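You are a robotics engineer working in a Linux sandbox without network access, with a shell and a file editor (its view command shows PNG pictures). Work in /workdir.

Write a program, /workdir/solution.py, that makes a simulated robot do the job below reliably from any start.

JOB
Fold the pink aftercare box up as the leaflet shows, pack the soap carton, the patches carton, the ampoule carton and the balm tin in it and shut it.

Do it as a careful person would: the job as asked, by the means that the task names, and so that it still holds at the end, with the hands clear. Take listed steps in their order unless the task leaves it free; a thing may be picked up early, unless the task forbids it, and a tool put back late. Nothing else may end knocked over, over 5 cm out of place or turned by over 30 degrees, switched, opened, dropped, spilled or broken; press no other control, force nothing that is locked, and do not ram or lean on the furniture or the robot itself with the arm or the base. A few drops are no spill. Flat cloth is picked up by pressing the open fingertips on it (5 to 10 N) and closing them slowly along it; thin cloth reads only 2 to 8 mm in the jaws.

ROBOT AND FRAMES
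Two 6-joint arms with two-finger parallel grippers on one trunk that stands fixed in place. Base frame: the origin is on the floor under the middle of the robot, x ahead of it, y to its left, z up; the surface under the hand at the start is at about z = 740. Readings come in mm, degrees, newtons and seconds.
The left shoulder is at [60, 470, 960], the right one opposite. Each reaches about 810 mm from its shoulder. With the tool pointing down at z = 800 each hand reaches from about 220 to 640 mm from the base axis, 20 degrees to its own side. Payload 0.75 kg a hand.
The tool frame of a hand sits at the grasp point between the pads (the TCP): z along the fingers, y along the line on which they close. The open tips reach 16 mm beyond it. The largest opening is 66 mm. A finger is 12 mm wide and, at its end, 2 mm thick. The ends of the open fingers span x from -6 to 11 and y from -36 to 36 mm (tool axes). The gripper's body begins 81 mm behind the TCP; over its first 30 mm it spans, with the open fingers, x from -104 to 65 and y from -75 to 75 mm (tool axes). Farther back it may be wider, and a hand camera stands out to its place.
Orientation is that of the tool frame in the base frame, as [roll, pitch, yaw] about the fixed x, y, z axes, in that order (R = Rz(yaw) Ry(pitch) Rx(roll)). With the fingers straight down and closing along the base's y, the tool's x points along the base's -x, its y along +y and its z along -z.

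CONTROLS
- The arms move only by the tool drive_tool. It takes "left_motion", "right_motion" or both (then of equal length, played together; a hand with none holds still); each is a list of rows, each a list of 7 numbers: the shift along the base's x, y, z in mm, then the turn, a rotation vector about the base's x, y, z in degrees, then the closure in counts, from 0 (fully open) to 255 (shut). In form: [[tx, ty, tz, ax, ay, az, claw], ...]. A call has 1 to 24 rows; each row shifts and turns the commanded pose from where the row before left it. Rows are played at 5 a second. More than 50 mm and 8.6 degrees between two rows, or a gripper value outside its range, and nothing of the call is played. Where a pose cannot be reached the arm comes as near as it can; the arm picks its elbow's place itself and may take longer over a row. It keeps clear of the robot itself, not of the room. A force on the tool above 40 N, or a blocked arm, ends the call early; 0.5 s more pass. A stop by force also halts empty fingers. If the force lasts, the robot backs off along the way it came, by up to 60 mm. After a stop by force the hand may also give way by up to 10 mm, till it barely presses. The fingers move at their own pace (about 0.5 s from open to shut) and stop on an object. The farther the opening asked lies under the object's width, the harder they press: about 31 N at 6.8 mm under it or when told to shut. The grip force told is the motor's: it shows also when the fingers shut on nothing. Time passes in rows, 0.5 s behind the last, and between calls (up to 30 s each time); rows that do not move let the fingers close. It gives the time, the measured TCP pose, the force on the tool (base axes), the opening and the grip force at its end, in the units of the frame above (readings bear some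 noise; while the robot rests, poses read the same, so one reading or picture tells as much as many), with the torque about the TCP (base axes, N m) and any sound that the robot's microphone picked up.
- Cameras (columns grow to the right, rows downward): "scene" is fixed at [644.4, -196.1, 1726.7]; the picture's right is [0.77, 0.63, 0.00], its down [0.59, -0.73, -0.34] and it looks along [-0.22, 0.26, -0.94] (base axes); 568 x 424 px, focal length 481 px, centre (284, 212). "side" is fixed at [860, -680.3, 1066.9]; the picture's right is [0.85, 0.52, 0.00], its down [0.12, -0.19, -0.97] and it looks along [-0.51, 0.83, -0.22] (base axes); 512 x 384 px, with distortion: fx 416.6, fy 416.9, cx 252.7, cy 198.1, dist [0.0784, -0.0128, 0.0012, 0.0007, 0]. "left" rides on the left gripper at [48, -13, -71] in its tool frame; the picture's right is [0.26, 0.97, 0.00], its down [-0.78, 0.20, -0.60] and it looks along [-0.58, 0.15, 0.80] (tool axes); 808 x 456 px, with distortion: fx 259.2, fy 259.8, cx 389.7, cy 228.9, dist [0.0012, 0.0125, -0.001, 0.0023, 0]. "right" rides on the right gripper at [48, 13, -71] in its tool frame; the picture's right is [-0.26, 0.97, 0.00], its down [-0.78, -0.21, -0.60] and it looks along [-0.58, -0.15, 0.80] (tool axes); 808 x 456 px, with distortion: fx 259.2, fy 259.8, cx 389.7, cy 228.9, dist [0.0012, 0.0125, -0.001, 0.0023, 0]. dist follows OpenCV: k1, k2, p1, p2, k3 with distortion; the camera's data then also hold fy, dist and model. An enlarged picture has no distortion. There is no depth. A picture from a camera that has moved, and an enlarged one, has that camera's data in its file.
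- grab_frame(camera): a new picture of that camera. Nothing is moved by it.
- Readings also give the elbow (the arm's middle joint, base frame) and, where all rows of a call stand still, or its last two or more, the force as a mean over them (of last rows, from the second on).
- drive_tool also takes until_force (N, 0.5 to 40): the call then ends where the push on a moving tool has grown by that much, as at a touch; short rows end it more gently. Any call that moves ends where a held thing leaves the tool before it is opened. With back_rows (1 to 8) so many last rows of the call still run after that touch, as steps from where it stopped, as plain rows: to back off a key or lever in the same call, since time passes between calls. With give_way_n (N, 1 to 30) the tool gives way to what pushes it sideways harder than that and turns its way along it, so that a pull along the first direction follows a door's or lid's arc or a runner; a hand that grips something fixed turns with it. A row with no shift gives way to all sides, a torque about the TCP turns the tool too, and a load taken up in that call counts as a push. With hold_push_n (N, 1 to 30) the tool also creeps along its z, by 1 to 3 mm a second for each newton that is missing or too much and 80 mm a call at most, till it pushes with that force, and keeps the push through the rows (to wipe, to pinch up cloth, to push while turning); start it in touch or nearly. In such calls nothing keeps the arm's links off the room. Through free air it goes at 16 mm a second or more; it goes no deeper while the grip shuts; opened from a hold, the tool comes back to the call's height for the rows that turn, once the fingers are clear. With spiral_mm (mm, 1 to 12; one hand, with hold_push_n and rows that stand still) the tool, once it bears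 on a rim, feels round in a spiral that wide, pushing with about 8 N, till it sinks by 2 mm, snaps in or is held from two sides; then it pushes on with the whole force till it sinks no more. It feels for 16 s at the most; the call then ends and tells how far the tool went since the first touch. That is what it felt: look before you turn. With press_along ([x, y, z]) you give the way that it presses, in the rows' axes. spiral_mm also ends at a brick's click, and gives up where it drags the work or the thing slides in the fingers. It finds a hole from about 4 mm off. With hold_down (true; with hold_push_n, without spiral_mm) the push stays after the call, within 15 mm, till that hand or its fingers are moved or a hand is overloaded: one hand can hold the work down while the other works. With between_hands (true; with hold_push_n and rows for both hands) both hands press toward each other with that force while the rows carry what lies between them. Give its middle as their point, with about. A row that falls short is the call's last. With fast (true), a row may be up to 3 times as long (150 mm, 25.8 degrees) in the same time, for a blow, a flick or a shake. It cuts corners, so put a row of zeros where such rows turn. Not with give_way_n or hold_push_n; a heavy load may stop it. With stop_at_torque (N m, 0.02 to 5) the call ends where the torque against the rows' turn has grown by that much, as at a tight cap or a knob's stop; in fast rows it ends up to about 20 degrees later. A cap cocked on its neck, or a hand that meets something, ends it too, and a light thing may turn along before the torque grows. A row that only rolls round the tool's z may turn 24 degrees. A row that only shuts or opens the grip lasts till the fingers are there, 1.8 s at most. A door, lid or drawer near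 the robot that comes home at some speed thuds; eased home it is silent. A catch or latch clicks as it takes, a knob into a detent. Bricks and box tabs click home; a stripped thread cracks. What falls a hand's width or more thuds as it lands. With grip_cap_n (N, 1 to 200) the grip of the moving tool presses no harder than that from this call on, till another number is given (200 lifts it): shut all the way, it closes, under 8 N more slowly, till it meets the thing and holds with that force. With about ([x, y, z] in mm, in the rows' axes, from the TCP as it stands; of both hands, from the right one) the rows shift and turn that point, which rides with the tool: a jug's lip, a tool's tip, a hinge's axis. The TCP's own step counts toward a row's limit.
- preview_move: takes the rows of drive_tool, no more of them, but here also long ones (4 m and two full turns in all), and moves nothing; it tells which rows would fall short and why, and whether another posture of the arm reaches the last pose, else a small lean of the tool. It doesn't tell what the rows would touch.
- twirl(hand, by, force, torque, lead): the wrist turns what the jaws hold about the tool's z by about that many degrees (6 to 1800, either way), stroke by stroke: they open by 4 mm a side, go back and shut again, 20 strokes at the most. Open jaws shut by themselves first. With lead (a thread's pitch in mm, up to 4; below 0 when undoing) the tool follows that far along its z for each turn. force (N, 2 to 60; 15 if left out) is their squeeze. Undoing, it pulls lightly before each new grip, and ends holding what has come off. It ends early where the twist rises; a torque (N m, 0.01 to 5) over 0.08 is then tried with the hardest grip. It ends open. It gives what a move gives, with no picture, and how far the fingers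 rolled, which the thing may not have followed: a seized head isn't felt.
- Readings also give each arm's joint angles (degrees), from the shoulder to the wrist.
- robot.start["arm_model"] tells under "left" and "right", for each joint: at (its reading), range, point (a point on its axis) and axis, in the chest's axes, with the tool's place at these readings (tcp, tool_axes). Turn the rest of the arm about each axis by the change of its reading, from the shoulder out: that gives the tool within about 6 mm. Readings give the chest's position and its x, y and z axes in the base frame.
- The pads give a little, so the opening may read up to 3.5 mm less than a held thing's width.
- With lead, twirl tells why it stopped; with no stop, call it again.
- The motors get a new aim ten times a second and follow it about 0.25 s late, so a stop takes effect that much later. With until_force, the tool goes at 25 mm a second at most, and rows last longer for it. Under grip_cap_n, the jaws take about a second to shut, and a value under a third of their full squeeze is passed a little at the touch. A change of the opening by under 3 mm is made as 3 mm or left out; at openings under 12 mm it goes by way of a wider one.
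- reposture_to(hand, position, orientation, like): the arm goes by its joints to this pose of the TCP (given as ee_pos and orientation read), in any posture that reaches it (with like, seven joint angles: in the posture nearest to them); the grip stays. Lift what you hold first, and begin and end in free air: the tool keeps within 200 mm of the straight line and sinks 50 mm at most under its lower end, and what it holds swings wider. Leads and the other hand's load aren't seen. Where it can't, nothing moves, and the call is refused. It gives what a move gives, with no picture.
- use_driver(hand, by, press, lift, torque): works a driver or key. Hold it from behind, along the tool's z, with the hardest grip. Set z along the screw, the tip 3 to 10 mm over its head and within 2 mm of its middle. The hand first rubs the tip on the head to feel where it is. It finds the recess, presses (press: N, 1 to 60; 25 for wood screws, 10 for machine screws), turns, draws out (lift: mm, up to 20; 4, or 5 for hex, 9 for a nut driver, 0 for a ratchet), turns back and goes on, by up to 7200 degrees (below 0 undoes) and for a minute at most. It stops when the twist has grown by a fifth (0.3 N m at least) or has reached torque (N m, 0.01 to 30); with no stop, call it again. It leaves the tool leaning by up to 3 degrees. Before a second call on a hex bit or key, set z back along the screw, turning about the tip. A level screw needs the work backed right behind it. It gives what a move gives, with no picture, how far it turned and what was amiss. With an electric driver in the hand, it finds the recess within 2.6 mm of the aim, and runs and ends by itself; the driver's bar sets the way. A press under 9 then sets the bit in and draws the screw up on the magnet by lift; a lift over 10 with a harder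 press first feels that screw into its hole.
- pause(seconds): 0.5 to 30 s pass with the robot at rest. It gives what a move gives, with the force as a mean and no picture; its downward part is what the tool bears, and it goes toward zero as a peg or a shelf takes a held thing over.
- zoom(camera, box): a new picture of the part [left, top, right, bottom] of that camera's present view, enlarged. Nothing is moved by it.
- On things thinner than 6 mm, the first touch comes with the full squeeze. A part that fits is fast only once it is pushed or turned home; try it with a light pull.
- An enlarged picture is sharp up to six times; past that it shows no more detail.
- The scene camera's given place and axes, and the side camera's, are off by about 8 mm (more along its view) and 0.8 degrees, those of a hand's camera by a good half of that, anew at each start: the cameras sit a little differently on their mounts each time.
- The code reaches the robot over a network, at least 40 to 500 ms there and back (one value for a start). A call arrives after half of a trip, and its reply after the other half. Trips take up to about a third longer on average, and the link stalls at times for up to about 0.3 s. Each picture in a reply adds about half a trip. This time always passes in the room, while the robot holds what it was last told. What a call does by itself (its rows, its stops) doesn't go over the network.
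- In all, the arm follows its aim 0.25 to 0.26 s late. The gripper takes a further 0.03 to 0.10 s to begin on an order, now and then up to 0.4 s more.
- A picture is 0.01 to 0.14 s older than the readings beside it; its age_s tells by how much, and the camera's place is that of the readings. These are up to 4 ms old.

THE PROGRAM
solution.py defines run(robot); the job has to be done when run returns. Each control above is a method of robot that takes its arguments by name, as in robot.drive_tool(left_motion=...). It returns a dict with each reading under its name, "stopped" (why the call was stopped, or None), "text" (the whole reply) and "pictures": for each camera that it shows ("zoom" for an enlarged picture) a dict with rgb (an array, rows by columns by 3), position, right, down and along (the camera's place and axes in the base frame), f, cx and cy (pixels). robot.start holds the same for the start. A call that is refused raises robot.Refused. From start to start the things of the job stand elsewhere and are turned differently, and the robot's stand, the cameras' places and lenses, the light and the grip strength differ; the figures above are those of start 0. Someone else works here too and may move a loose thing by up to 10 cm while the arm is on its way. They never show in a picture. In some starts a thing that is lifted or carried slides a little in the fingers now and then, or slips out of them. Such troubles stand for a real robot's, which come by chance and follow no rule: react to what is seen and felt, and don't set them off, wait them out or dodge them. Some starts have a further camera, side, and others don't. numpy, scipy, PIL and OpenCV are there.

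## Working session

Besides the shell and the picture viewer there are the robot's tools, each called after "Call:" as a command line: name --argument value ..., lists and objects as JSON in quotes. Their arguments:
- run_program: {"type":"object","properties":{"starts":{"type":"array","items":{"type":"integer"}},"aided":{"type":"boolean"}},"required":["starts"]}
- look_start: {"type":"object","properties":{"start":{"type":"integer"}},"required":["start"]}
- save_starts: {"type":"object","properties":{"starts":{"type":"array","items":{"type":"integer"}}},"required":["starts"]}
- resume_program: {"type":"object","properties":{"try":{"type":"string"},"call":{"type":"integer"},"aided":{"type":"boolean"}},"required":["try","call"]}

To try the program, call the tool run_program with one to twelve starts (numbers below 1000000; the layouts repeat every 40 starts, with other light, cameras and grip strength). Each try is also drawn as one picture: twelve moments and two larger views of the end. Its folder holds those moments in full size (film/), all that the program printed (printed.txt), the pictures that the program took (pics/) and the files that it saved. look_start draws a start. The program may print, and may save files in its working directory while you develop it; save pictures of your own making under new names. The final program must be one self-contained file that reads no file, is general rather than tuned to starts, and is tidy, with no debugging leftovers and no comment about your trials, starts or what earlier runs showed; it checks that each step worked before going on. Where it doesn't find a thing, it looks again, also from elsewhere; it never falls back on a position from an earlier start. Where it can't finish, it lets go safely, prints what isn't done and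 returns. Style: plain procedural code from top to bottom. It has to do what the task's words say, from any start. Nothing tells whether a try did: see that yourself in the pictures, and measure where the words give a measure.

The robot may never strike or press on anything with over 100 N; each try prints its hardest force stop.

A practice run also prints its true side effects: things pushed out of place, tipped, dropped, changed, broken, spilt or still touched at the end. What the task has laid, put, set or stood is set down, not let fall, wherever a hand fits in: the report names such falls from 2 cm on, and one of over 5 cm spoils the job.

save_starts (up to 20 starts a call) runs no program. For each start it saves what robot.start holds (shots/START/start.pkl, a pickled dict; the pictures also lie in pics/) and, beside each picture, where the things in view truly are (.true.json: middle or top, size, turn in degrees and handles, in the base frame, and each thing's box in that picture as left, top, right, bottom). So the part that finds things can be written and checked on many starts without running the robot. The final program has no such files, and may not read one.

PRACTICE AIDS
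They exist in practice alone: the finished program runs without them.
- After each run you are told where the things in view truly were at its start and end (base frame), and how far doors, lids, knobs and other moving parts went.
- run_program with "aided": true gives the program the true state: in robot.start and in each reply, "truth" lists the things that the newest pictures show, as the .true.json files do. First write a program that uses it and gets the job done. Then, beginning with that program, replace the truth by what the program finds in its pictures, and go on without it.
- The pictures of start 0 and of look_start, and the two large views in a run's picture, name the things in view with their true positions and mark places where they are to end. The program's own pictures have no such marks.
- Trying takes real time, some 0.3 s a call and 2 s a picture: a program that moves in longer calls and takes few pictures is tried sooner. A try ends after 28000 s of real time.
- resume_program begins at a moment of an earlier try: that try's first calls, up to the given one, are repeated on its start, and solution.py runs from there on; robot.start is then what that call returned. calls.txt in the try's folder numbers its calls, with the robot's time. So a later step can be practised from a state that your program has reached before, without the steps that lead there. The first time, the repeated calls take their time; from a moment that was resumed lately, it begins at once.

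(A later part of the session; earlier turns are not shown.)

View /tmp/sheet0.png

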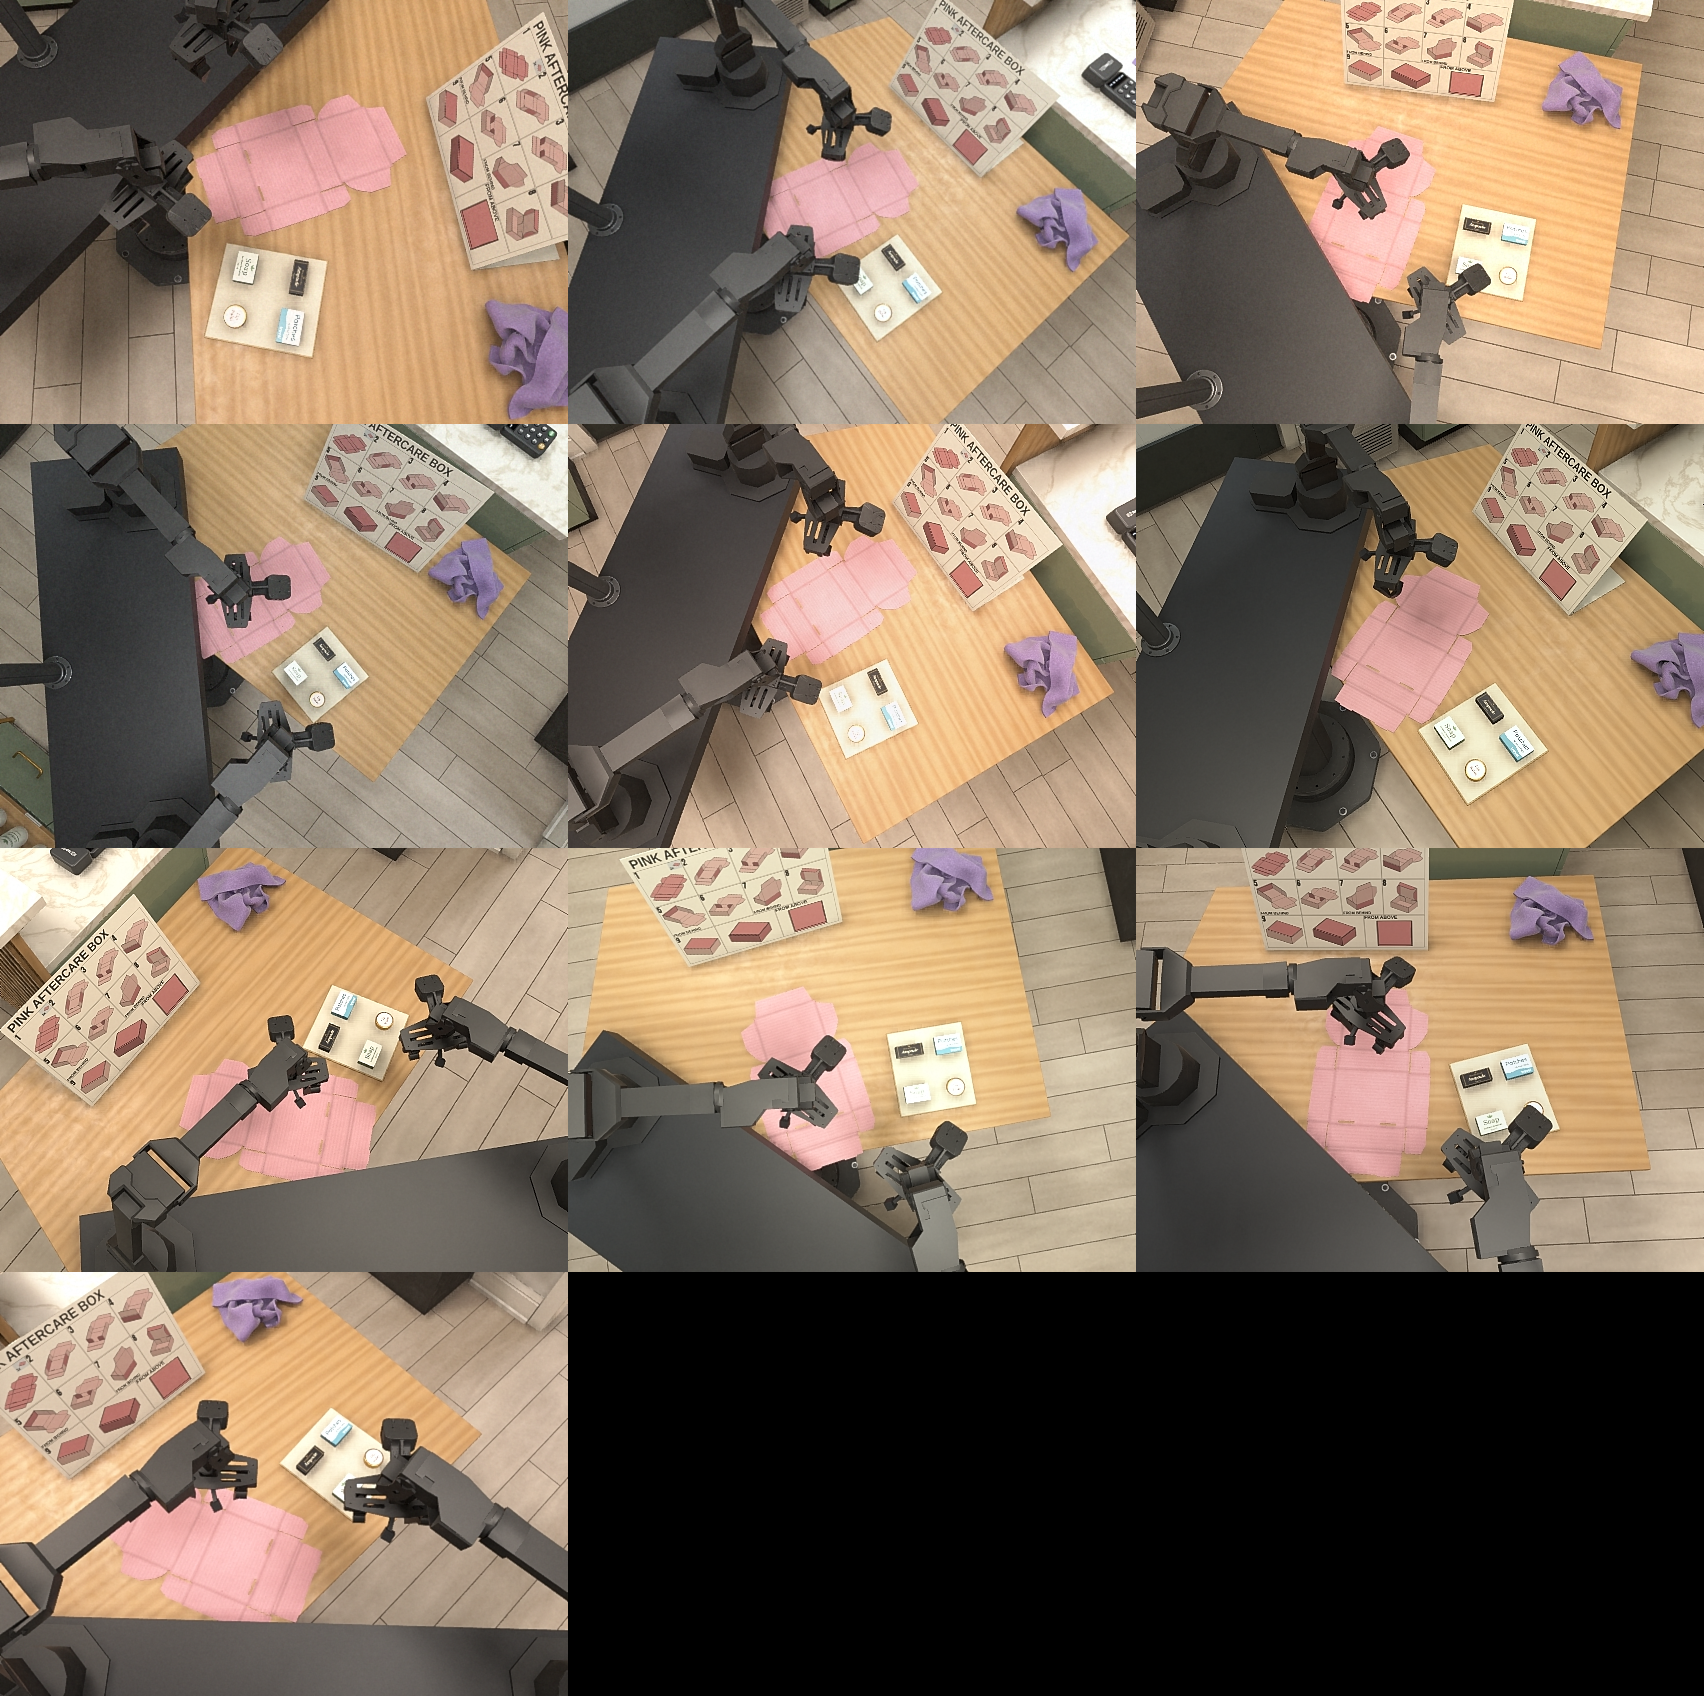

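```bash
cd /workdir; python3 -c "import mujoco; print(mujoco.__version__)"; python3 -c "
import pkgutil; print(sorted(m.name for m in pkgutil.iter_modules() if not m.name.startswith('_') and 'site-packages' in str(m.module_finder)))"; which gcc g++ cc
cat > solution.py <<'E'
import numpy as np
from PIL import Image
def run(robot):
    print(robot.start.keys())
    print(robot.start.get('truth'))
    for i,b in enumerate([[320,10,500,190],[325,20,420,100],[390,40,490,120],[320,70,420,150],[370,100,470,190],[185,100,355,250]]):
        r=robot.zoom(camera='scene',box=b)
        print(r['text'], {k:(v.shape if k=='rgb' else v) for k,v in r['pictures']['zoom'].items()})
    for i,b in enumerate([[330,100,512,260]]):
        r=robot.zoom(camera='side',box=b)
E
```

```text
3.10.0
['OpenGL', 'PIL', 'absl', 'etils', 'fsspec', 'glfw', 'importlib_resources', 'mujoco', 'numpy', 'scipy', 'typing_extensions', 'zipp']which: no gcc in (/usr/local/sbin:/usr/local/bin:/usr/sbin:/usr/bin:/sbin:/bin)
which: no g++ in (/usr/local/sbin:/usr/local/bin:/usr/sbin:/usr/bin:/sbin:/bin)
which: no cc in (/usr/local/sbin:/usr/local/bin:/usr/sbin:/usr/bin:/sbin:/bin)
```

Call:
run_program --starts '[4]' --aided true

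```text
start 4: the program ran to its end; ended at 1 s after 7 calls; force stops 0; side effects: none; picture: runs/003_start4/film.png
truly, at the start (base frame, mm): pink aftercare box middle [357.0, 155.0, 741.0], turned -40.0 degrees; soap carton middle [477.0, -90.0, 758.0], turned -49.0 degrees; pink aftercare box inside top [358.0, 156.0, 743.0], turned -40.0 degrees; patches carton middle [626.0, -93.0, 757.0], turned -49.0 degrees; ampoule carton middle [560.0, -18.0, 757.0], turned -49.0 degrees; balm tin middle [543.0, -165.0, 757.0], turned -49.0 degrees; pink aftercare box right front ear middle [383.0, 12.0, 741.0], turned to -0.0 degrees (shut 90.0, open 0.0); pink aftercare box inner wall middle [260.0, 41.0, 741.0], turned to -0.0 degrees (shut 90.0, open 0.0); pink aftercare box wall top middle [278.0, 62.0, 741.0], turned to -0.0 degrees (shut 90.0, open 0.0); pink aftercare box front wall middle [297.0, 85.0, 741.0], turned to -0.0 degrees (shut 90.0, open 0.0); aftercare board middle [552.0, -92.0, 744.0], turned -49.0 degrees; pink aftercare box back wall middle [416.0, 226.0, 741.0], turned to -0.0 degrees (shut 90.0, open 0.0); pink aftercare box right side middle [442.0, 83.0, 741.0], turned to -0.0 degrees (shut 90.0, open 0.0); pink aftercare box left back ear middle [330.0, 297.0, 741.0], turned to 0.0 degrees (shut 90.0, open 0.0); pink aftercare box left side middle [271.0, 227.0, 741.0], turned to -0.0 degrees (shut 90.0, open 0.0); pink aftercare box lid middle [472.0, 292.0, 741.0], turned to -0.0 degrees (shut 90.0, open 0.0)
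truly, at the end (base frame, mm): pink aftercare box middle [357.0, 155.0, 741.0], turned -40.0 degrees; soap carton middle [477.0, -90.0, 758.0], turned -49.0 degrees; pink aftercare box inside top [358.0, 156.0, 743.0], turned -40.0 degrees; patches carton middle [626.0, -93.0, 757.0], turned -49.0 degrees; ampoule carton middle [560.0, -18.0, 757.0], turned -49.0 degrees; balm tin middle [543.0, -165.0, 757.0], turned -49.0 degrees; pink aftercare box right front ear middle [383.0, 12.0, 741.0], turned to -0.0 degrees (shut 90.0, open 0.0); pink aftercare box inner wall middle [260.0, 41.0, 741.0], turned to -0.0 degrees (shut 90.0, open 0.0); pink aftercare box wall top middle [278.0, 62.0, 741.0], turned to -0.0 degrees (shut 90.0, open 0.0); pink aftercare box front wall middle [297.0, 85.0, 741.0], turned to -0.0 degrees (shut 90.0, open 0.0); aftercare board middle [552.0, -92.0, 744.0], turned -49.0 degrees; pink aftercare box back wall middle [416.0, 226.0, 741.0], turned to -0.0 degrees (shut 90.0, open 0.0); pink aftercare box right side middle [442.0, 83.0, 741.0], turned to -0.0 degrees (shut 90.0, open 0.0); pink aftercare box left back ear middle [330.0, 297.0, 741.0], turned to 0.0 degrees (shut 90.0, open 0.0); pink aftercare box left side middle [271.0, 227.0, 741.0], turned to -0.0 degrees (shut 90.0, open 0.0); pink aftercare box lid middle [472.0, 292.0, 741.0], turned to -0.0 degrees (shut 90.0, open 0.0)
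truly, parts that move: pink aftercare box right front ear turns from 90 (shut) to 0 (open) degrees: -0 at the start, -0 to -0 on the way, -0 at the end; pink aftercare box inner wall turns from 90 (shut) to 0 (open) degrees: -0 at the start, -0 to -0 on the way, -0 at the end; pink aftercare box wall top turns from 90 (shut) to 0 (open) degrees: -0 at the start, -0 to -0 on the way, -0 at the end; pink aftercare box front wall turns from 90 (shut) to 0 (open) degrees: -0 at the start, -0 to -0 on the way, -0 at the end; pink aftercare box back wall turns from 90 (shut) to 0 (open) degrees: -0 at the start, -0 to -0 on the way, -0 at the end; pink aftercare box right side turns from 90 (shut) to 0 (open) degrees: -0 at the start, -0 to -0 on the way, -0 at the end; pink aftercare box left back ear turns from 90 (shut) to 0 (open) degrees: 0 at the start, 0 to 0 on the way, 0 at the end; pink aftercare box left side turns from 90 (shut) to 0 (open) degrees: -0 at the start, -0 to -0 on the way, -0 at the end
64, -0.76, 0.0], 'pivot': [423.0, 99.0, 741.0], 'now': -0.0, 'shut_open': [90.0, 0.0]}, {'name': 'pink aftercare box left back ear', 'centre': [330.0, 297.0, 741.0], 'handles': [[352.0, 308.0, 741.0]], 'moves': 'turns', 'axis': [0.76, -0.64, 0.0], 'pivot': [311.0, 276.0, 741.0], 'now': 0.0, 'shut_open': [90.0, 0.0]}, {'name': 'pink aftercare box left side', 'centre': [271.0, 227.0, 741.0], 'moves': 'turns', 'axis': [0.64, 0.76, 0.0], 'pivot': [290.0, 211.0, 741.0], 'now': -0.0, 'shut_open': [90.0, 0.0]}, {'name': 'pink aftercare box lid', 'centre': [472.0, 292.0, 741.0], 'moves': 'turns', 'axis': [0.76, -0.64, 0.0], 'pivot': [432.0, 245.0, 741.0], 'now': -0.0, 'shut_open': [90.0, 0.0]}]
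2.36 times; it has an f, cx and cy of its own {'position': array([ 514. , -138.7, 1772.3]), 'right': array([0.9613, 0.2755, 0.    ]), 'down': array([ 0.2693, -0.9396, -0.2115]), 'along': array([-0.0583,  0.2033, -0.9774]), 'f': 878.1, 'cx': -12.8, 'cy': 475.8, 'age_s': 0.088, 'rgb': (424, 568, 3)}
5.30 times; it has an f, cx and cy of its own {'position': array([ 514. , -138.7, 1772.3]), 'right': array([0.9613, 0.2755, 0.    ]), 'down': array([ 0.2693, -0.9396, -0.2115]), 'along': array([-0.0583,  0.2033, -0.9774]), 'f': 1975.7, 'cx': -185.1, 'cy': 1017.6, 'age_s': 0.068, 'rgb': (424, 568, 3)}
5.30 times; it has an f, cx and cy of its own {'position': array([ 514. , -138.7, 1772.3]), 'right': array([0.9613, 0.2755, 0.    ]), 'down': array([ 0.2693, -0.9396, -0.2115]), 'along': array([-0.0583,  0.2033, -0.9774]), 'f': 1975.7, 'cx': -542.8, 'cy': 911.6, 'age_s': 0.095, 'rgb': (424, 568, 3)}
5.30 times; it has an f, cx and cy of its own {'position': array([ 514. , -138.7, 1772.3]), 'right': array([0.9613, 0.2755, 0.    ]), 'down': array([ 0.2693, -0.9396, -0.2115]), 'along': array([-0.0583,  0.2033, -0.9774]), 'f': 1975.7, 'cx': -171.8, 'cy': 752.6, 'age_s': 0.055, 'rgb': (424, 568, 3)}
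4.71 times; it has an f, cx and cy of its own {'position': array([ 514. , -138.7, 1772.3]), 'right': array([0.9613, 0.2755, 0.    ]), 'down': array([ 0.2693, -0.9396, -0.2115]), 'along': array([-0.0583,  0.2033, -0.9774]), 'f': 1756.2, 'cx': -356.7, 'cy': 527.6, 'age_s': 0.091, 'rgb': (424, 568, 3)}
2.83 times; it has an f, cx and cy of its own {'position': array([ 514. , -138.7, 1772.3]), 'right': array([0.9613, 0.2755, 0.    ]), 'down': array([ 0.2693, -0.9396, -0.2115]), 'along': array([-0.0583,  0.2033, -0.9774]), 'f': 1053.7, 'cx': 323.6, 'cy': 316.6, 'age_s': 0.061, 'rgb': (424, 568, 3)}
```

```bash
cd /workdir; ls -R runs/003_start4; cat runs/003_start4/calls.txt; python3 -c "
from PIL import Image
import glob
fs=sorted(glob.glob('runs/003_start4/pics/*zoom*.png'))
print(fs)
im=Image.new('RGB',(568*3,424*2))
for i,f in enumerate(fs[:6]): im.paste(Image.open(f),((i%3)*568,(i//3)*424))
im.save('/tmp/a.png')"
```

```text
runs/003_start4:
calls.txt
film
film.png
pics
printed.txt
solution.py

runs/003_start4/film:
00_0s.png
01_0s.png
02_0s.png
03_0s.png
04_0s.png
05_0s.png
06_1s.png
07_1s.png
08_1s.png
09_1s.png
10_1s.png
11_1s.png

runs/003_start4/pics:
000_left.json
000_left.png
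000_right.json
000_right.png
000_scene.json
000_scene.png
000_side.json
000_side.png
001_zoom.json
001_zoom.png
002_zoom.json
002_zoom.png
003_zoom.json
003_zoom.png
004_zoom.json
004_zoom.png
005_zoom.json
005_zoom.png
006_zoom.json
006_zoom.png
007_zoom.json
007_zoom.png
1 0.1 s zoom
2 0.3 s zoom
3 0.4 s zoom
4 0.6 s zoom
5 0.8 s zoom
6 0.9 s zoom
7 1.1 s zoom
['runs/003_start4/pics/001_zoom.png', 'runs/003_start4/pics/002_zoom.png', 'runs/003_start4/pics/003_zoom.png', 'runs/003_start4/pics/004_zoom.png', 'runs/003_start4/pics/005_zoom.png', 'runs/003_start4/pics/006_zoom.png', 'runs/003_start4/pics/007_zoom.png']
```

View /tmp/a.png

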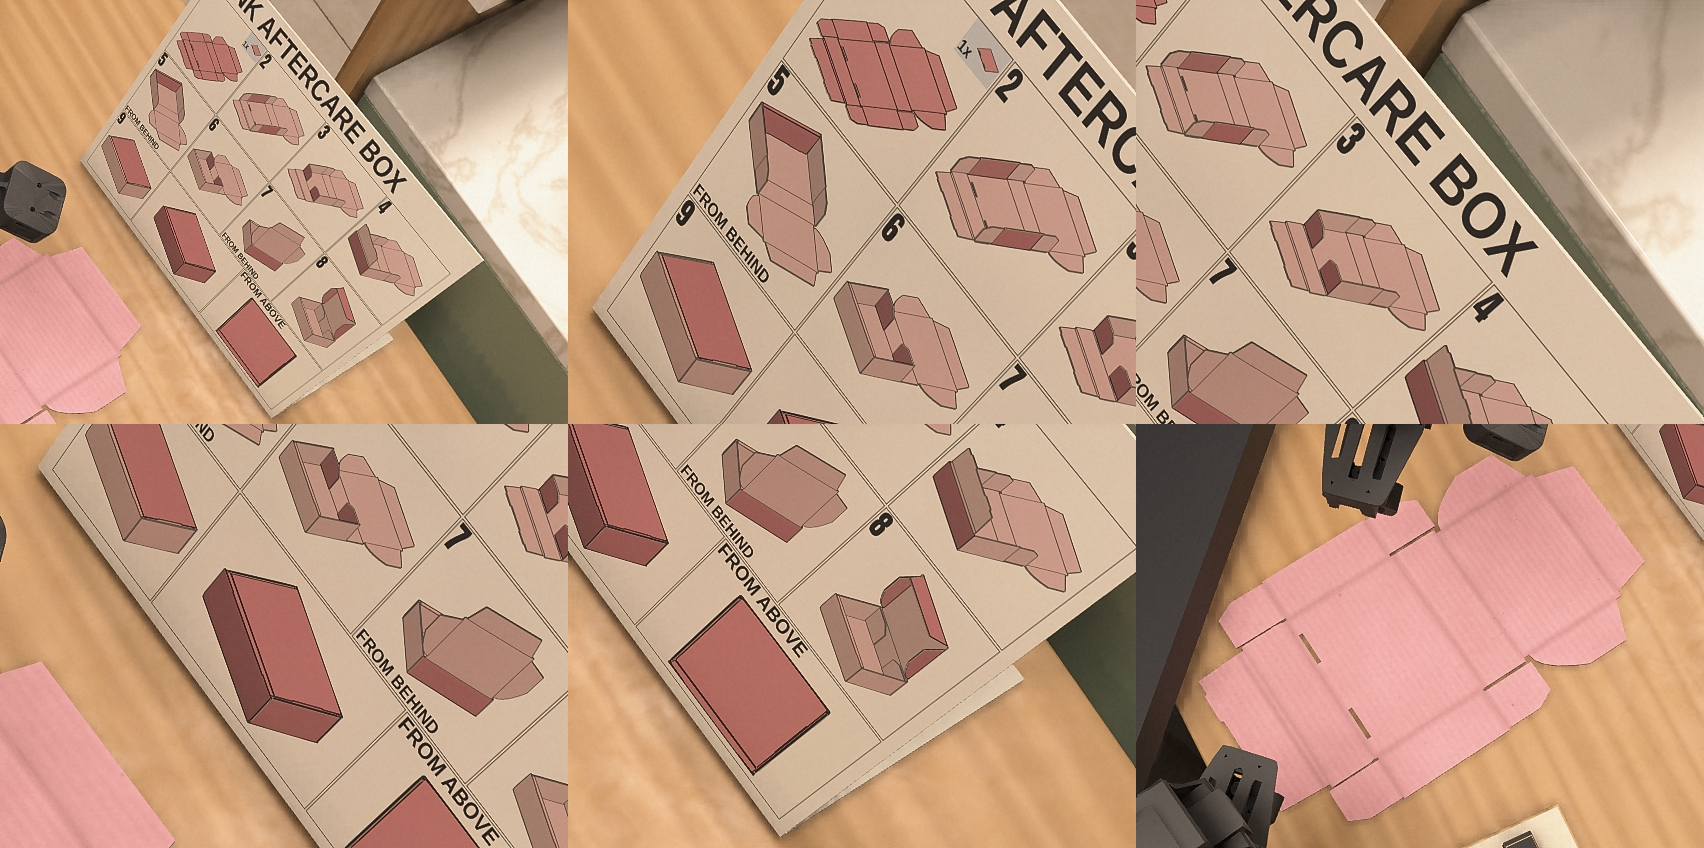

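```bash
cd /workdir; python3 -c "
import json,glob,pickle,numpy as np
acc={}
for s in range(40):
    th={}
    for f in glob.glob(f'shots/{s}/pics/*.true.json'):
        for t in json.load(open(f))['things']: th[t['name']]=t
    b=th['pink aftercare box']; a=np.radians(b['yaw']); R=np.array([[np.cos(a),-np.sin(a),0],[np.sin(a),np.cos(a),0],[0,0,1]])
    c=np.array(b['centre']);c[2]=740
    for n,t in th.items():
        if n.startswith('pink') and n!='pink aftercare box':
            for k in ('centre','pivot','top'):
                if k in t: acc.setdefault((n,k),[]).append((np.array(t[k])-c)@R)
            if 'handles' in t: acc.setdefault((n,'handle'),[]).append((np.array(t['handles'][0])-c)@R)
            if 'axis' in t: acc.setdefault((n,'axis'),[]).append((np.array(t['axis']))@R)
            if 'shut_open' in t: acc.setdefault((n,'so'),[]).append(t['shut_open'])
for k in sorted(acc): print(k,len(acc[k]),np.round(np.mean(acc[k],0),1),np.round(np.std(acc[k],0),1))
"
cat > solution.py <<'E'
import numpy as np
def run(robot):
    p=robot.start['pictures']['scene']
    for y in range(0,424-60,60):
        for x in range(0,568-80,80):
            pass
    for b in [[200,0,300,75],[280,0,380,75],[200,50,300,125],[280,50,380,125]]:
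        robot.zoom(camera='scene',box=b)
    robot.grab_frame(camera='side')
E
python3 -c "
from PIL import Image
W=512;H=384
im=Image.new('RGB',(W*4,H*3))
for i in range(12):
    im.paste(Image.open(f'shots/{i}/pics/000_side.png'),((i%4)*W,(i//4)*H))
im.save(f'/tmp/a.png')
"
```

```text
('pink aftercare box back wall', 'axis') 40 [1. 0. 0.] [0. 0. 0.]
('pink aftercare box back wall', 'centre') 40 [-0.2 92.3  1. ] [0.6 0.4 0. ]
('pink aftercare box back wall', 'pivot') 40 [-0.2 66.5  1. ] [0.4 0.4 0. ]
('pink aftercare box back wall', 'so') 40 [90.  0.] [0. 0.]
('pink aftercare box front wall', 'axis') 39 [-1. -0.  0.] [0. 0. 0.]
('pink aftercare box front wall', 'centre') 39 [  0.2 -92.3   1. ] [0.6 0.4 0. ]
('pink aftercare box front wall', 'pivot') 39 [  0.2 -66.6   1. ] [0.5 0.5 0. ]
('pink aftercare box front wall', 'so') 39 [90.  0.] [0. 0.]
('pink aftercare box inner wall', 'axis') 26 [-1. -0.  0.] [0. 0. 0.]
('pink aftercare box inner wall', 'centre') 26 [   0.2 -149.6    1. ] [0.7 0.3 0. ]
('pink aftercare box inner wall', 'handle') 26 [   0.3 -166.8    1. ] [0.9 0.4 0. ]
('pink aftercare box inner wall', 'pivot') 26 [   0.2 -124.5    1. ] [0.7 0.5 0. ]
('pink aftercare box inner wall', 'so') 26 [90.  0.] [0. 0.]
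('pink aftercare box inside', 'top') 40 [0.  1.6 3. ] [0.4 0.5 0. ]
('pink aftercare box left back ear', 'axis') 36 [1. 0. 0.] [0. 0. 0.]
('pink aftercare box left back ear', 'centre') 36 [-112.1   91.4    1. ] [0.6 0.6 0. ]
('pink aftercare box left back ear', 'handle') 36 [-101.9  113.5    1. ] [0.6 0.6 0. ]
('pink aftercare box left back ear', 'pivot') 36 [-112.8   63.1    1. ] [0.4 0.6 0. ]
('pink aftercare box left back ear', 'so') 36 [90.  0.] [0. 0.]
('pink aftercare box left front ear', 'axis') 25 [-1. -0.  0.] [0. 0. 0.]
('pink aftercare box left front ear', 'centre') 25 [-111.8  -92.8    1. ] [0.6 0.6 0. ]
('pink aftercare box left front ear', 'handle') 25 [-101.5 -115.4    1. ] [0.6 0.4 0. ]
('pink aftercare box left front ear', 'pivot') 25 [-112.6  -63.4    1. ] [0.3 0.5 0. ]
('pink aftercare box left front ear', 'so') 25 [90.  0.] [0. 0.]
('pink aftercare box left lid wing', 'axis') 10 [-0.  1.  0.] [0. 0. 0.]
('pink aftercare box left lid wing', 'centre') 10 [-100.7  182.2    1. ] [1.  0.6 0. ]
('pink aftercare box left lid wing', 'handle') 10 [-116.9  194.4    1. ] [0.8 0.7 0. ]
('pink aftercare box left lid wing', 'pivot') 10 [-82.1 179.2   1. ] [1.  0.5 0. ]
('pink aftercare box left lid wing', 'so') 10 [90.  0.] [0. 0.]
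('pink aftercare box left side', 'axis') 39 [-0.  1.  0.] [0. 0. 0.]
('pink aftercare box left side', 'centre') 39 [-112.1   -0.2    1. ] [0.3 0.6 0. ]
('pink aftercare box left side', 'pivot') 39 [-86.5  -0.2   1. ] [0.3 0.6 0. ]
('pink aftercare box left side', 'so') 39 [90.  0.] [0. 0.]
('pink aftercare box lid', 'axis') 19 [1. 0. 0.] [0. 0. 0.]
('pink aftercare box lid', 'centre') 19 [-1.000e-01  1.792e+02  1.000e+00] [1.  0.5 0. ]
('pink aftercare box lid', 'pivot') 19 [ -0.  117.5   1. ] [0.8 0.4 0. ]
('pink aftercare box lid', 'so') 19 [90.  0.] [0. 0.]
('pink aftercare box lid flap', 'axis') 2 [ 1. -0.  0.] [0. 0. 0.]
('pink aftercare box lid flap', 'centre') 2 [1.000e-01 2.619e+02 1.000e+00] [1. 0. 0.]
('pink aftercare box lid flap', 'handle') 2 [ -0.  275.4   1. ] [1.1 0.1 0. ]
('pink aftercare box lid flap', 'pivot') 2 [  0.  240.7   1. ] [0.9 0.4 0. ]
('pink aftercare box lid flap', 'so') 2 [90.  0.] [0. 0.]
('pink aftercare box right back ear', 'axis') 31 [1. 0. 0.] [0. 0. 0.]
('pink aftercare box right back ear', 'centre') 31 [111.8  91.8   1. ] [0.6 0.7 0. ]
('pink aftercare box right back ear', 'handle') 31 [107.5 113.7   1. ] [0.6 0.7 0. ]
('pink aftercare box right back ear', 'pivot') 31 [112.6  63.3   1. ] [0.4 0.8 0. ]
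('pink aftercare box right back ear', 'so') 31 [90.  0.] [0. 0.]
('pink aftercare box right front ear', 'axis') 35 [-1. -0.  0.] [0. 0. 0.]
('pink aftercare box right front ear', 'centre') 35 [112.1 -92.4   1. ] [0.6 0.7 0. ]
('pink aftercare box right front ear', 'handle') 35 [ 108.  -115.1    1. ] [0.6 0.7 0. ]
('pink aftercare box right front ear', 'pivot') 35 [112.9 -63.2   1. ] [0.5 0.7 0. ]
('pink aftercare box right front ear', 'so') 35 [90.  0.] [0. 0.]
('pink aftercare box right lid wing', 'axis') 11 [ 0. -1.  0.] [0. 0. 0.]
('pink aftercare box right lid wing', 'centre') 11 [100.8 182.2   1. ] [1.  0.8 0. ]
('pink aftercare box right lid wing', 'handle') 11 [116.9 194.4   1. ] [1.  0.9 0. ]
('pink aftercare box right lid wing', 'pivot') 11 [ 81.9 179.5   1. ] [1.1 0.7 0. ]
('pink aftercare box right lid wing', 'so') 11 [90.  0.] [0. 0.]
('pink aftercare box right side', 'axis') 39 [ 0. -1.  0.] [0. 0. 0.]
('pink aftercare box right side', 'centre') 39 [1.121e+02 1.000e-01 1.000e+00] [0.4 0.8 0. ]
('pink aftercare box right side', 'pivot') 39 [86.5  0.1  1. ] [0.4 0.6 0. ]
('pink aftercare box right side', 'so') 39 [90.  0.] [0. 0.]
('pink aftercare box wall top', 'axis') 35 [-1. -0.  0.] [0. 0. 0.]
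('pink aftercare box wall top', 'centre') 35 [   0.2 -121.2    1. ] [0.7 0.5 0. ]
('pink aftercare box wall top', 'pivot') 35 [   0.2 -117.7    1. ] [0.8 0.4 0. ]
('pink aftercare box wall top', 'so') 35 [90.  0.] [0. 0.]
```

View /tmp/a.png

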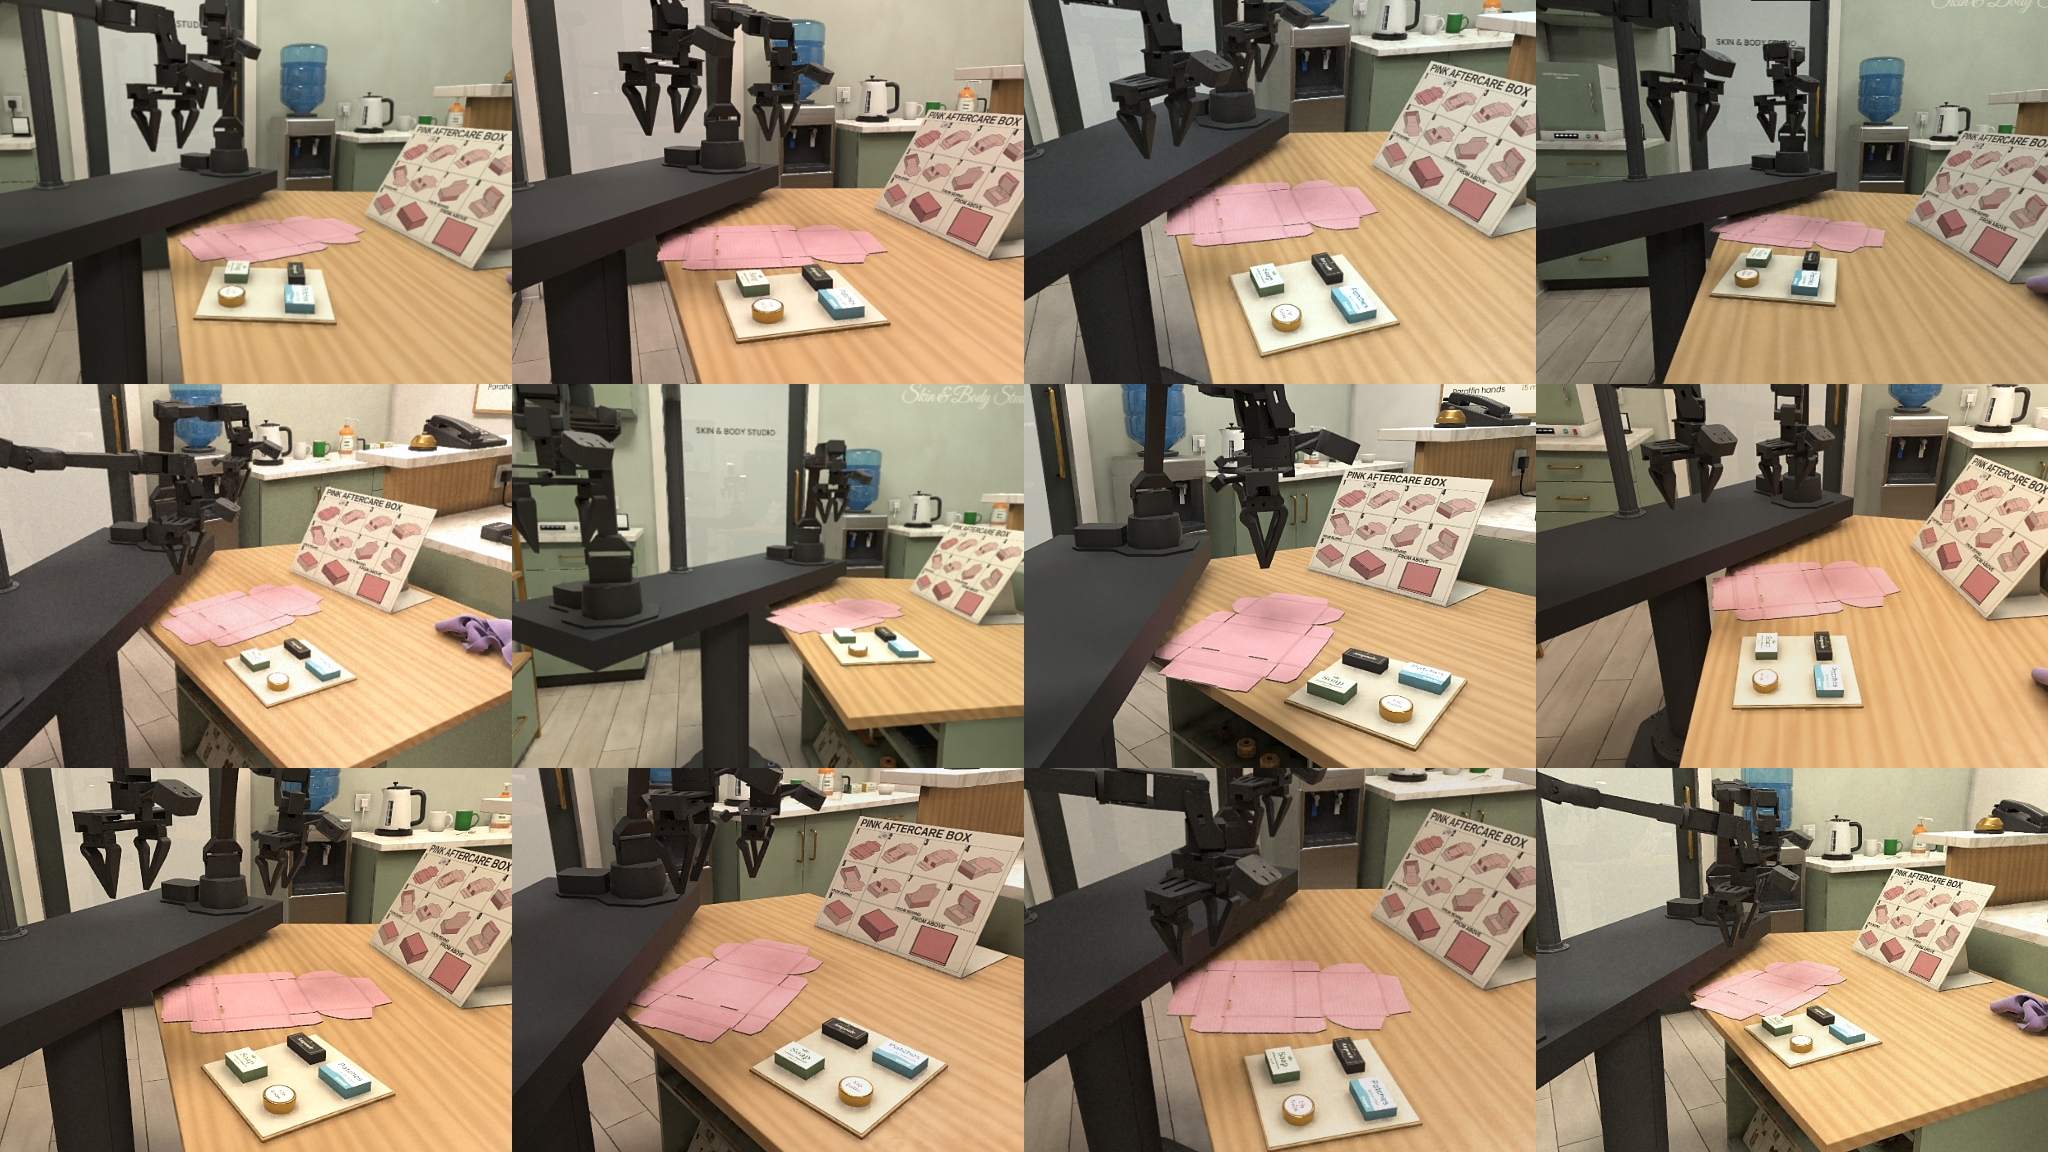

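```bash
cd /workdir; cat > solution.py <<'E'
import numpy as np
def run(robot):
    for x in (190,255,300):
        for y in (135,195,250):
            robot.zoom(camera='scene',box=[x,y,x+95,y+71])
    robot.zoom(camera='side',box=[370,110,512,220])
    robot.zoom(camera='scene',box=[330,0,520,190])
    robot.zoom(camera='side',box=[0,40,180,180])
E
```

```text
(no output)
```

Call:
run_program --starts '[5]'

```text
start 5: the program ran to its end; ended at 1 s after 12 calls; force stops 0; side effects: none; picture: runs/004_start5/film.png
truly, at the start (base frame, mm): pink aftercare box middle [338.0, 89.0, 741.0], turned -21.0 degrees; soap carton middle [477.0, -87.0, 758.0], turned -48.0 degrees; pink aftercare box inside top [339.0, 91.0, 743.0], turned -21.0 degrees; patches carton middle [626.0, -88.0, 757.0], turned -48.0 degrees; ampoule carton middle [559.0, -13.0, 757.0], turned -48.0 degrees; balm tin middle [544.0, -161.0, 757.0], turned -48.0 degrees; pink aftercare box back wall middle [371.0, 176.0, 741.0], turned to -0.0 degrees (shut 90.0, open 0.0); pink aftercare box front wall middle [306.0, 3.0, 741.0], turned to -0.0 degrees (shut 90.0, open 0.0); pink aftercare box left side middle [233.0, 129.0, 741.0], turned to -0.0 degrees (shut 90.0, open 0.0); pink aftercare box right side middle [443.0, 50.0, 741.0], turned to -0.0 degrees (shut 90.0, open 0.0); pink aftercare box left back ear middle [266.0, 215.0, 741.0], turned to 0.0 degrees (shut 90.0, open 0.0); pink aftercare box wall top middle [295.0, -24.0, 741.0], turned to -0.0 degrees (shut 90.0, open 0.0); pink aftercare box right back ear middle [475.0, 136.0, 741.0], turned to 0.0 degrees (shut 90.0, open 0.0); pink aftercare box left front ear middle [201.0, 42.0, 741.0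], turned to -0.0 degrees (shut 90.0, open 0.0); pink aftercare box right front ear middle [410.0, -37.0, 741.0], turned to -0.0 degrees (shut 90.0, open 0.0); pink aftercare box inner wall middle [285.0, -51.0, 741.0], turned to -0.0 degrees (shut 90.0, open 0.0)
truly, at the end (base frame, mm): pink aftercare box middle [338.0, 89.0, 741.0], turned -21.0 degrees; soap carton middle [477.0, -87.0, 758.0], turned -48.0 degrees; pink aftercare box inside top [339.0, 91.0, 743.0], turned -21.0 degrees; patches carton middle [626.0, -88.0, 757.0], turned -48.0 degrees; ampoule carton middle [559.0, -13.0, 757.0], turned -48.0 degrees; balm tin middle [544.0, -161.0, 757.0], turned -48.0 degrees; pink aftercare box back wall middle [371.0, 176.0, 741.0], turned to -0.0 degrees (shut 90.0, open 0.0); pink aftercare box front wall middle [306.0, 3.0, 741.0], turned to -0.0 degrees (shut 90.0, open 0.0); pink aftercare box left side middle [233.0, 129.0, 741.0], turned to -0.0 degrees (shut 90.0, open 0.0); pink aftercare box right side middle [443.0, 50.0, 741.0], turned to -0.0 degrees (shut 90.0, open 0.0); pink aftercare box wall top middle [295.0, -24.0, 741.0], turned to -0.0 degrees (shut 90.0, open 0.0); pink aftercare box left back ear middle [266.0, 215.0, 741.0], turned to 0.0 degrees (shut 90.0, open 0.0); pink aftercare box right back ear middle [475.0, 136.0, 741.0], turned to 0.0 degrees (shut 90.0, open 0.0); pink aftercare box left front ear middle [201.0, 42.0, 741.0], turned to -0.0 degrees (shut 90.0, open 0.0); pink aftercare box right front ear middle [410.0, -37.0, 741.0], turned to -0.0 degrees (shut 90.0, open 0.0); pink aftercare box inner wall middle [285.0, -51.0, 741.0], turned to -0.0 degrees (shut 90.0, open 0.0)
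truly, parts that move: pink aftercare box back wall turns from 90 (shut) to 0 (open) degrees: -0 at the start, -0 to -0 on the way, -0 at the end; pink aftercare box front wall turns from 90 (shut) to 0 (open) degrees: -0 at the start, -0 to -0 on the way, -0 at the end; pink aftercare box left side turns from 90 (shut) to 0 (open) degrees: -0 at the start, -0 to -0 on the way, -0 at the end; pink aftercare box right side turns from 90 (shut) to 0 (open) degrees: -0 at the start, -0 to -0 on the way, -0 at the end; pink aftercare box left back ear turns from 90 (shut) to 0 (open) degrees: 0 at the start, 0 to 0 on the way, 0 at the end; pink aftercare box wall top turns from 90 (shut) to 0 (open) degrees: -0 at the start, -0 to -0 on the way, -0 at the end; pink aftercare box right back ear turns from 90 (shut) to 0 (open) degrees: 0 at the start, 0 to 0 on the way, 0 at the end; pink aftercare box left front ear turns from 90 (shut) to 0 (open) degrees: -0 at the start, -0 to -0 on the way, -0 at the end
```

```bash
cd /workdir; mkdir -p tools; cat > tools/util.py <<'E'
import json, numpy as np, cv2
from PIL import Image
def load(path):
    p=json.load(open(path.replace('.png','.json')))
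    p={k:(np.array(v,float) if isinstance(v,list) else v) for k,v in p.items()}
    p['rgb']=np.array(Image.open(path).convert('RGB'))
    return p
def project(p,P):
    P=np.asarray(P,float); d=P-p['position']
    z=d@p['along']; x=d@p['right']/z; y=d@p['down']/z
    if 'dist' in p:
        k1,k2,p1,p2,k3=p['dist']; r2=x*x+y*y; g=1+k1*r2+k2*r2*r2+k3*r2**3
        x,y=x*g+2*p1*x*y+p2*(r2+2*x*x), y*g+p1*(r2+2*y*y)+2*p2*x*y
    return np.stack([p['f']*x+p['cx'],p.get('fy',p['f'])*y+p['cy']],-1)
def rectify(p,c,yaw,xr,yr,s,z=742):
    a=np.radians(yaw); X,Y=np.meshgrid(np.arange(xr[0],xr[1],1/s),np.arange(yr[1],yr[0],-1/s))
    P=np.stack([c[0]+np.cos(a)*X-np.sin(a)*Y,c[1]+np.sin(a)*X+np.cos(a)*Y,0*X+z],-1)
    uv=project(p,P).astype(np.float32)
    im=cv2.remap(p['rgb'],uv[...,0],uv[...,1],cv2.INTER_CUBIC)
    h,w=p['rgb'].shape[:2]
    return im,(uv[...,0]>2)&(uv[...,0]<w-3)&(uv[...,1]>2)&(uv[...,1]<h-3)
def sheet(files,out,cols=3,scale=1.0):
    ims=[Image.open(f).convert('RGB') if isinstance(f,str) else Image.fromarray(f) for f in files]
    w=max(i.width for i in ims);h=max(i.height for i in ims)
    im=Image.new('RGB',(w*cols,h*((len(ims)+cols-1)//cols)))
    for i,f in enumerate(ims): im.paste(f,((i%cols)*w,(i//cols)*h))
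    if scale!=1: im=im.resize((int(im.width*scale),int(im.height*scale)),Image.LANCZOS)
    im.save(out)
E
python3 -c "
import sys; sys.path.insert(0,'tools')
from util import *
acc=0;n=0
for i in range(1,10):
    p=load(f'runs/004_start5/pics/{i:03d}_zoom.png')
    im,m=rectify(p,(338,89),-21,(-170,170),(-210,310),3)
    acc=acc+im*m[...,None].astype(float);n=n+m
im=(acc/np.maximum(n,1)[...,None]).astype(np.uint8)
Image.fromarray(im).save('/tmp/blank.png')
sheet([f'runs/004_start5/pics/{i:03d}_zoom.png' for i in (10,11,12)],'/tmp/a.png')
"
```

```text
(no output)
```

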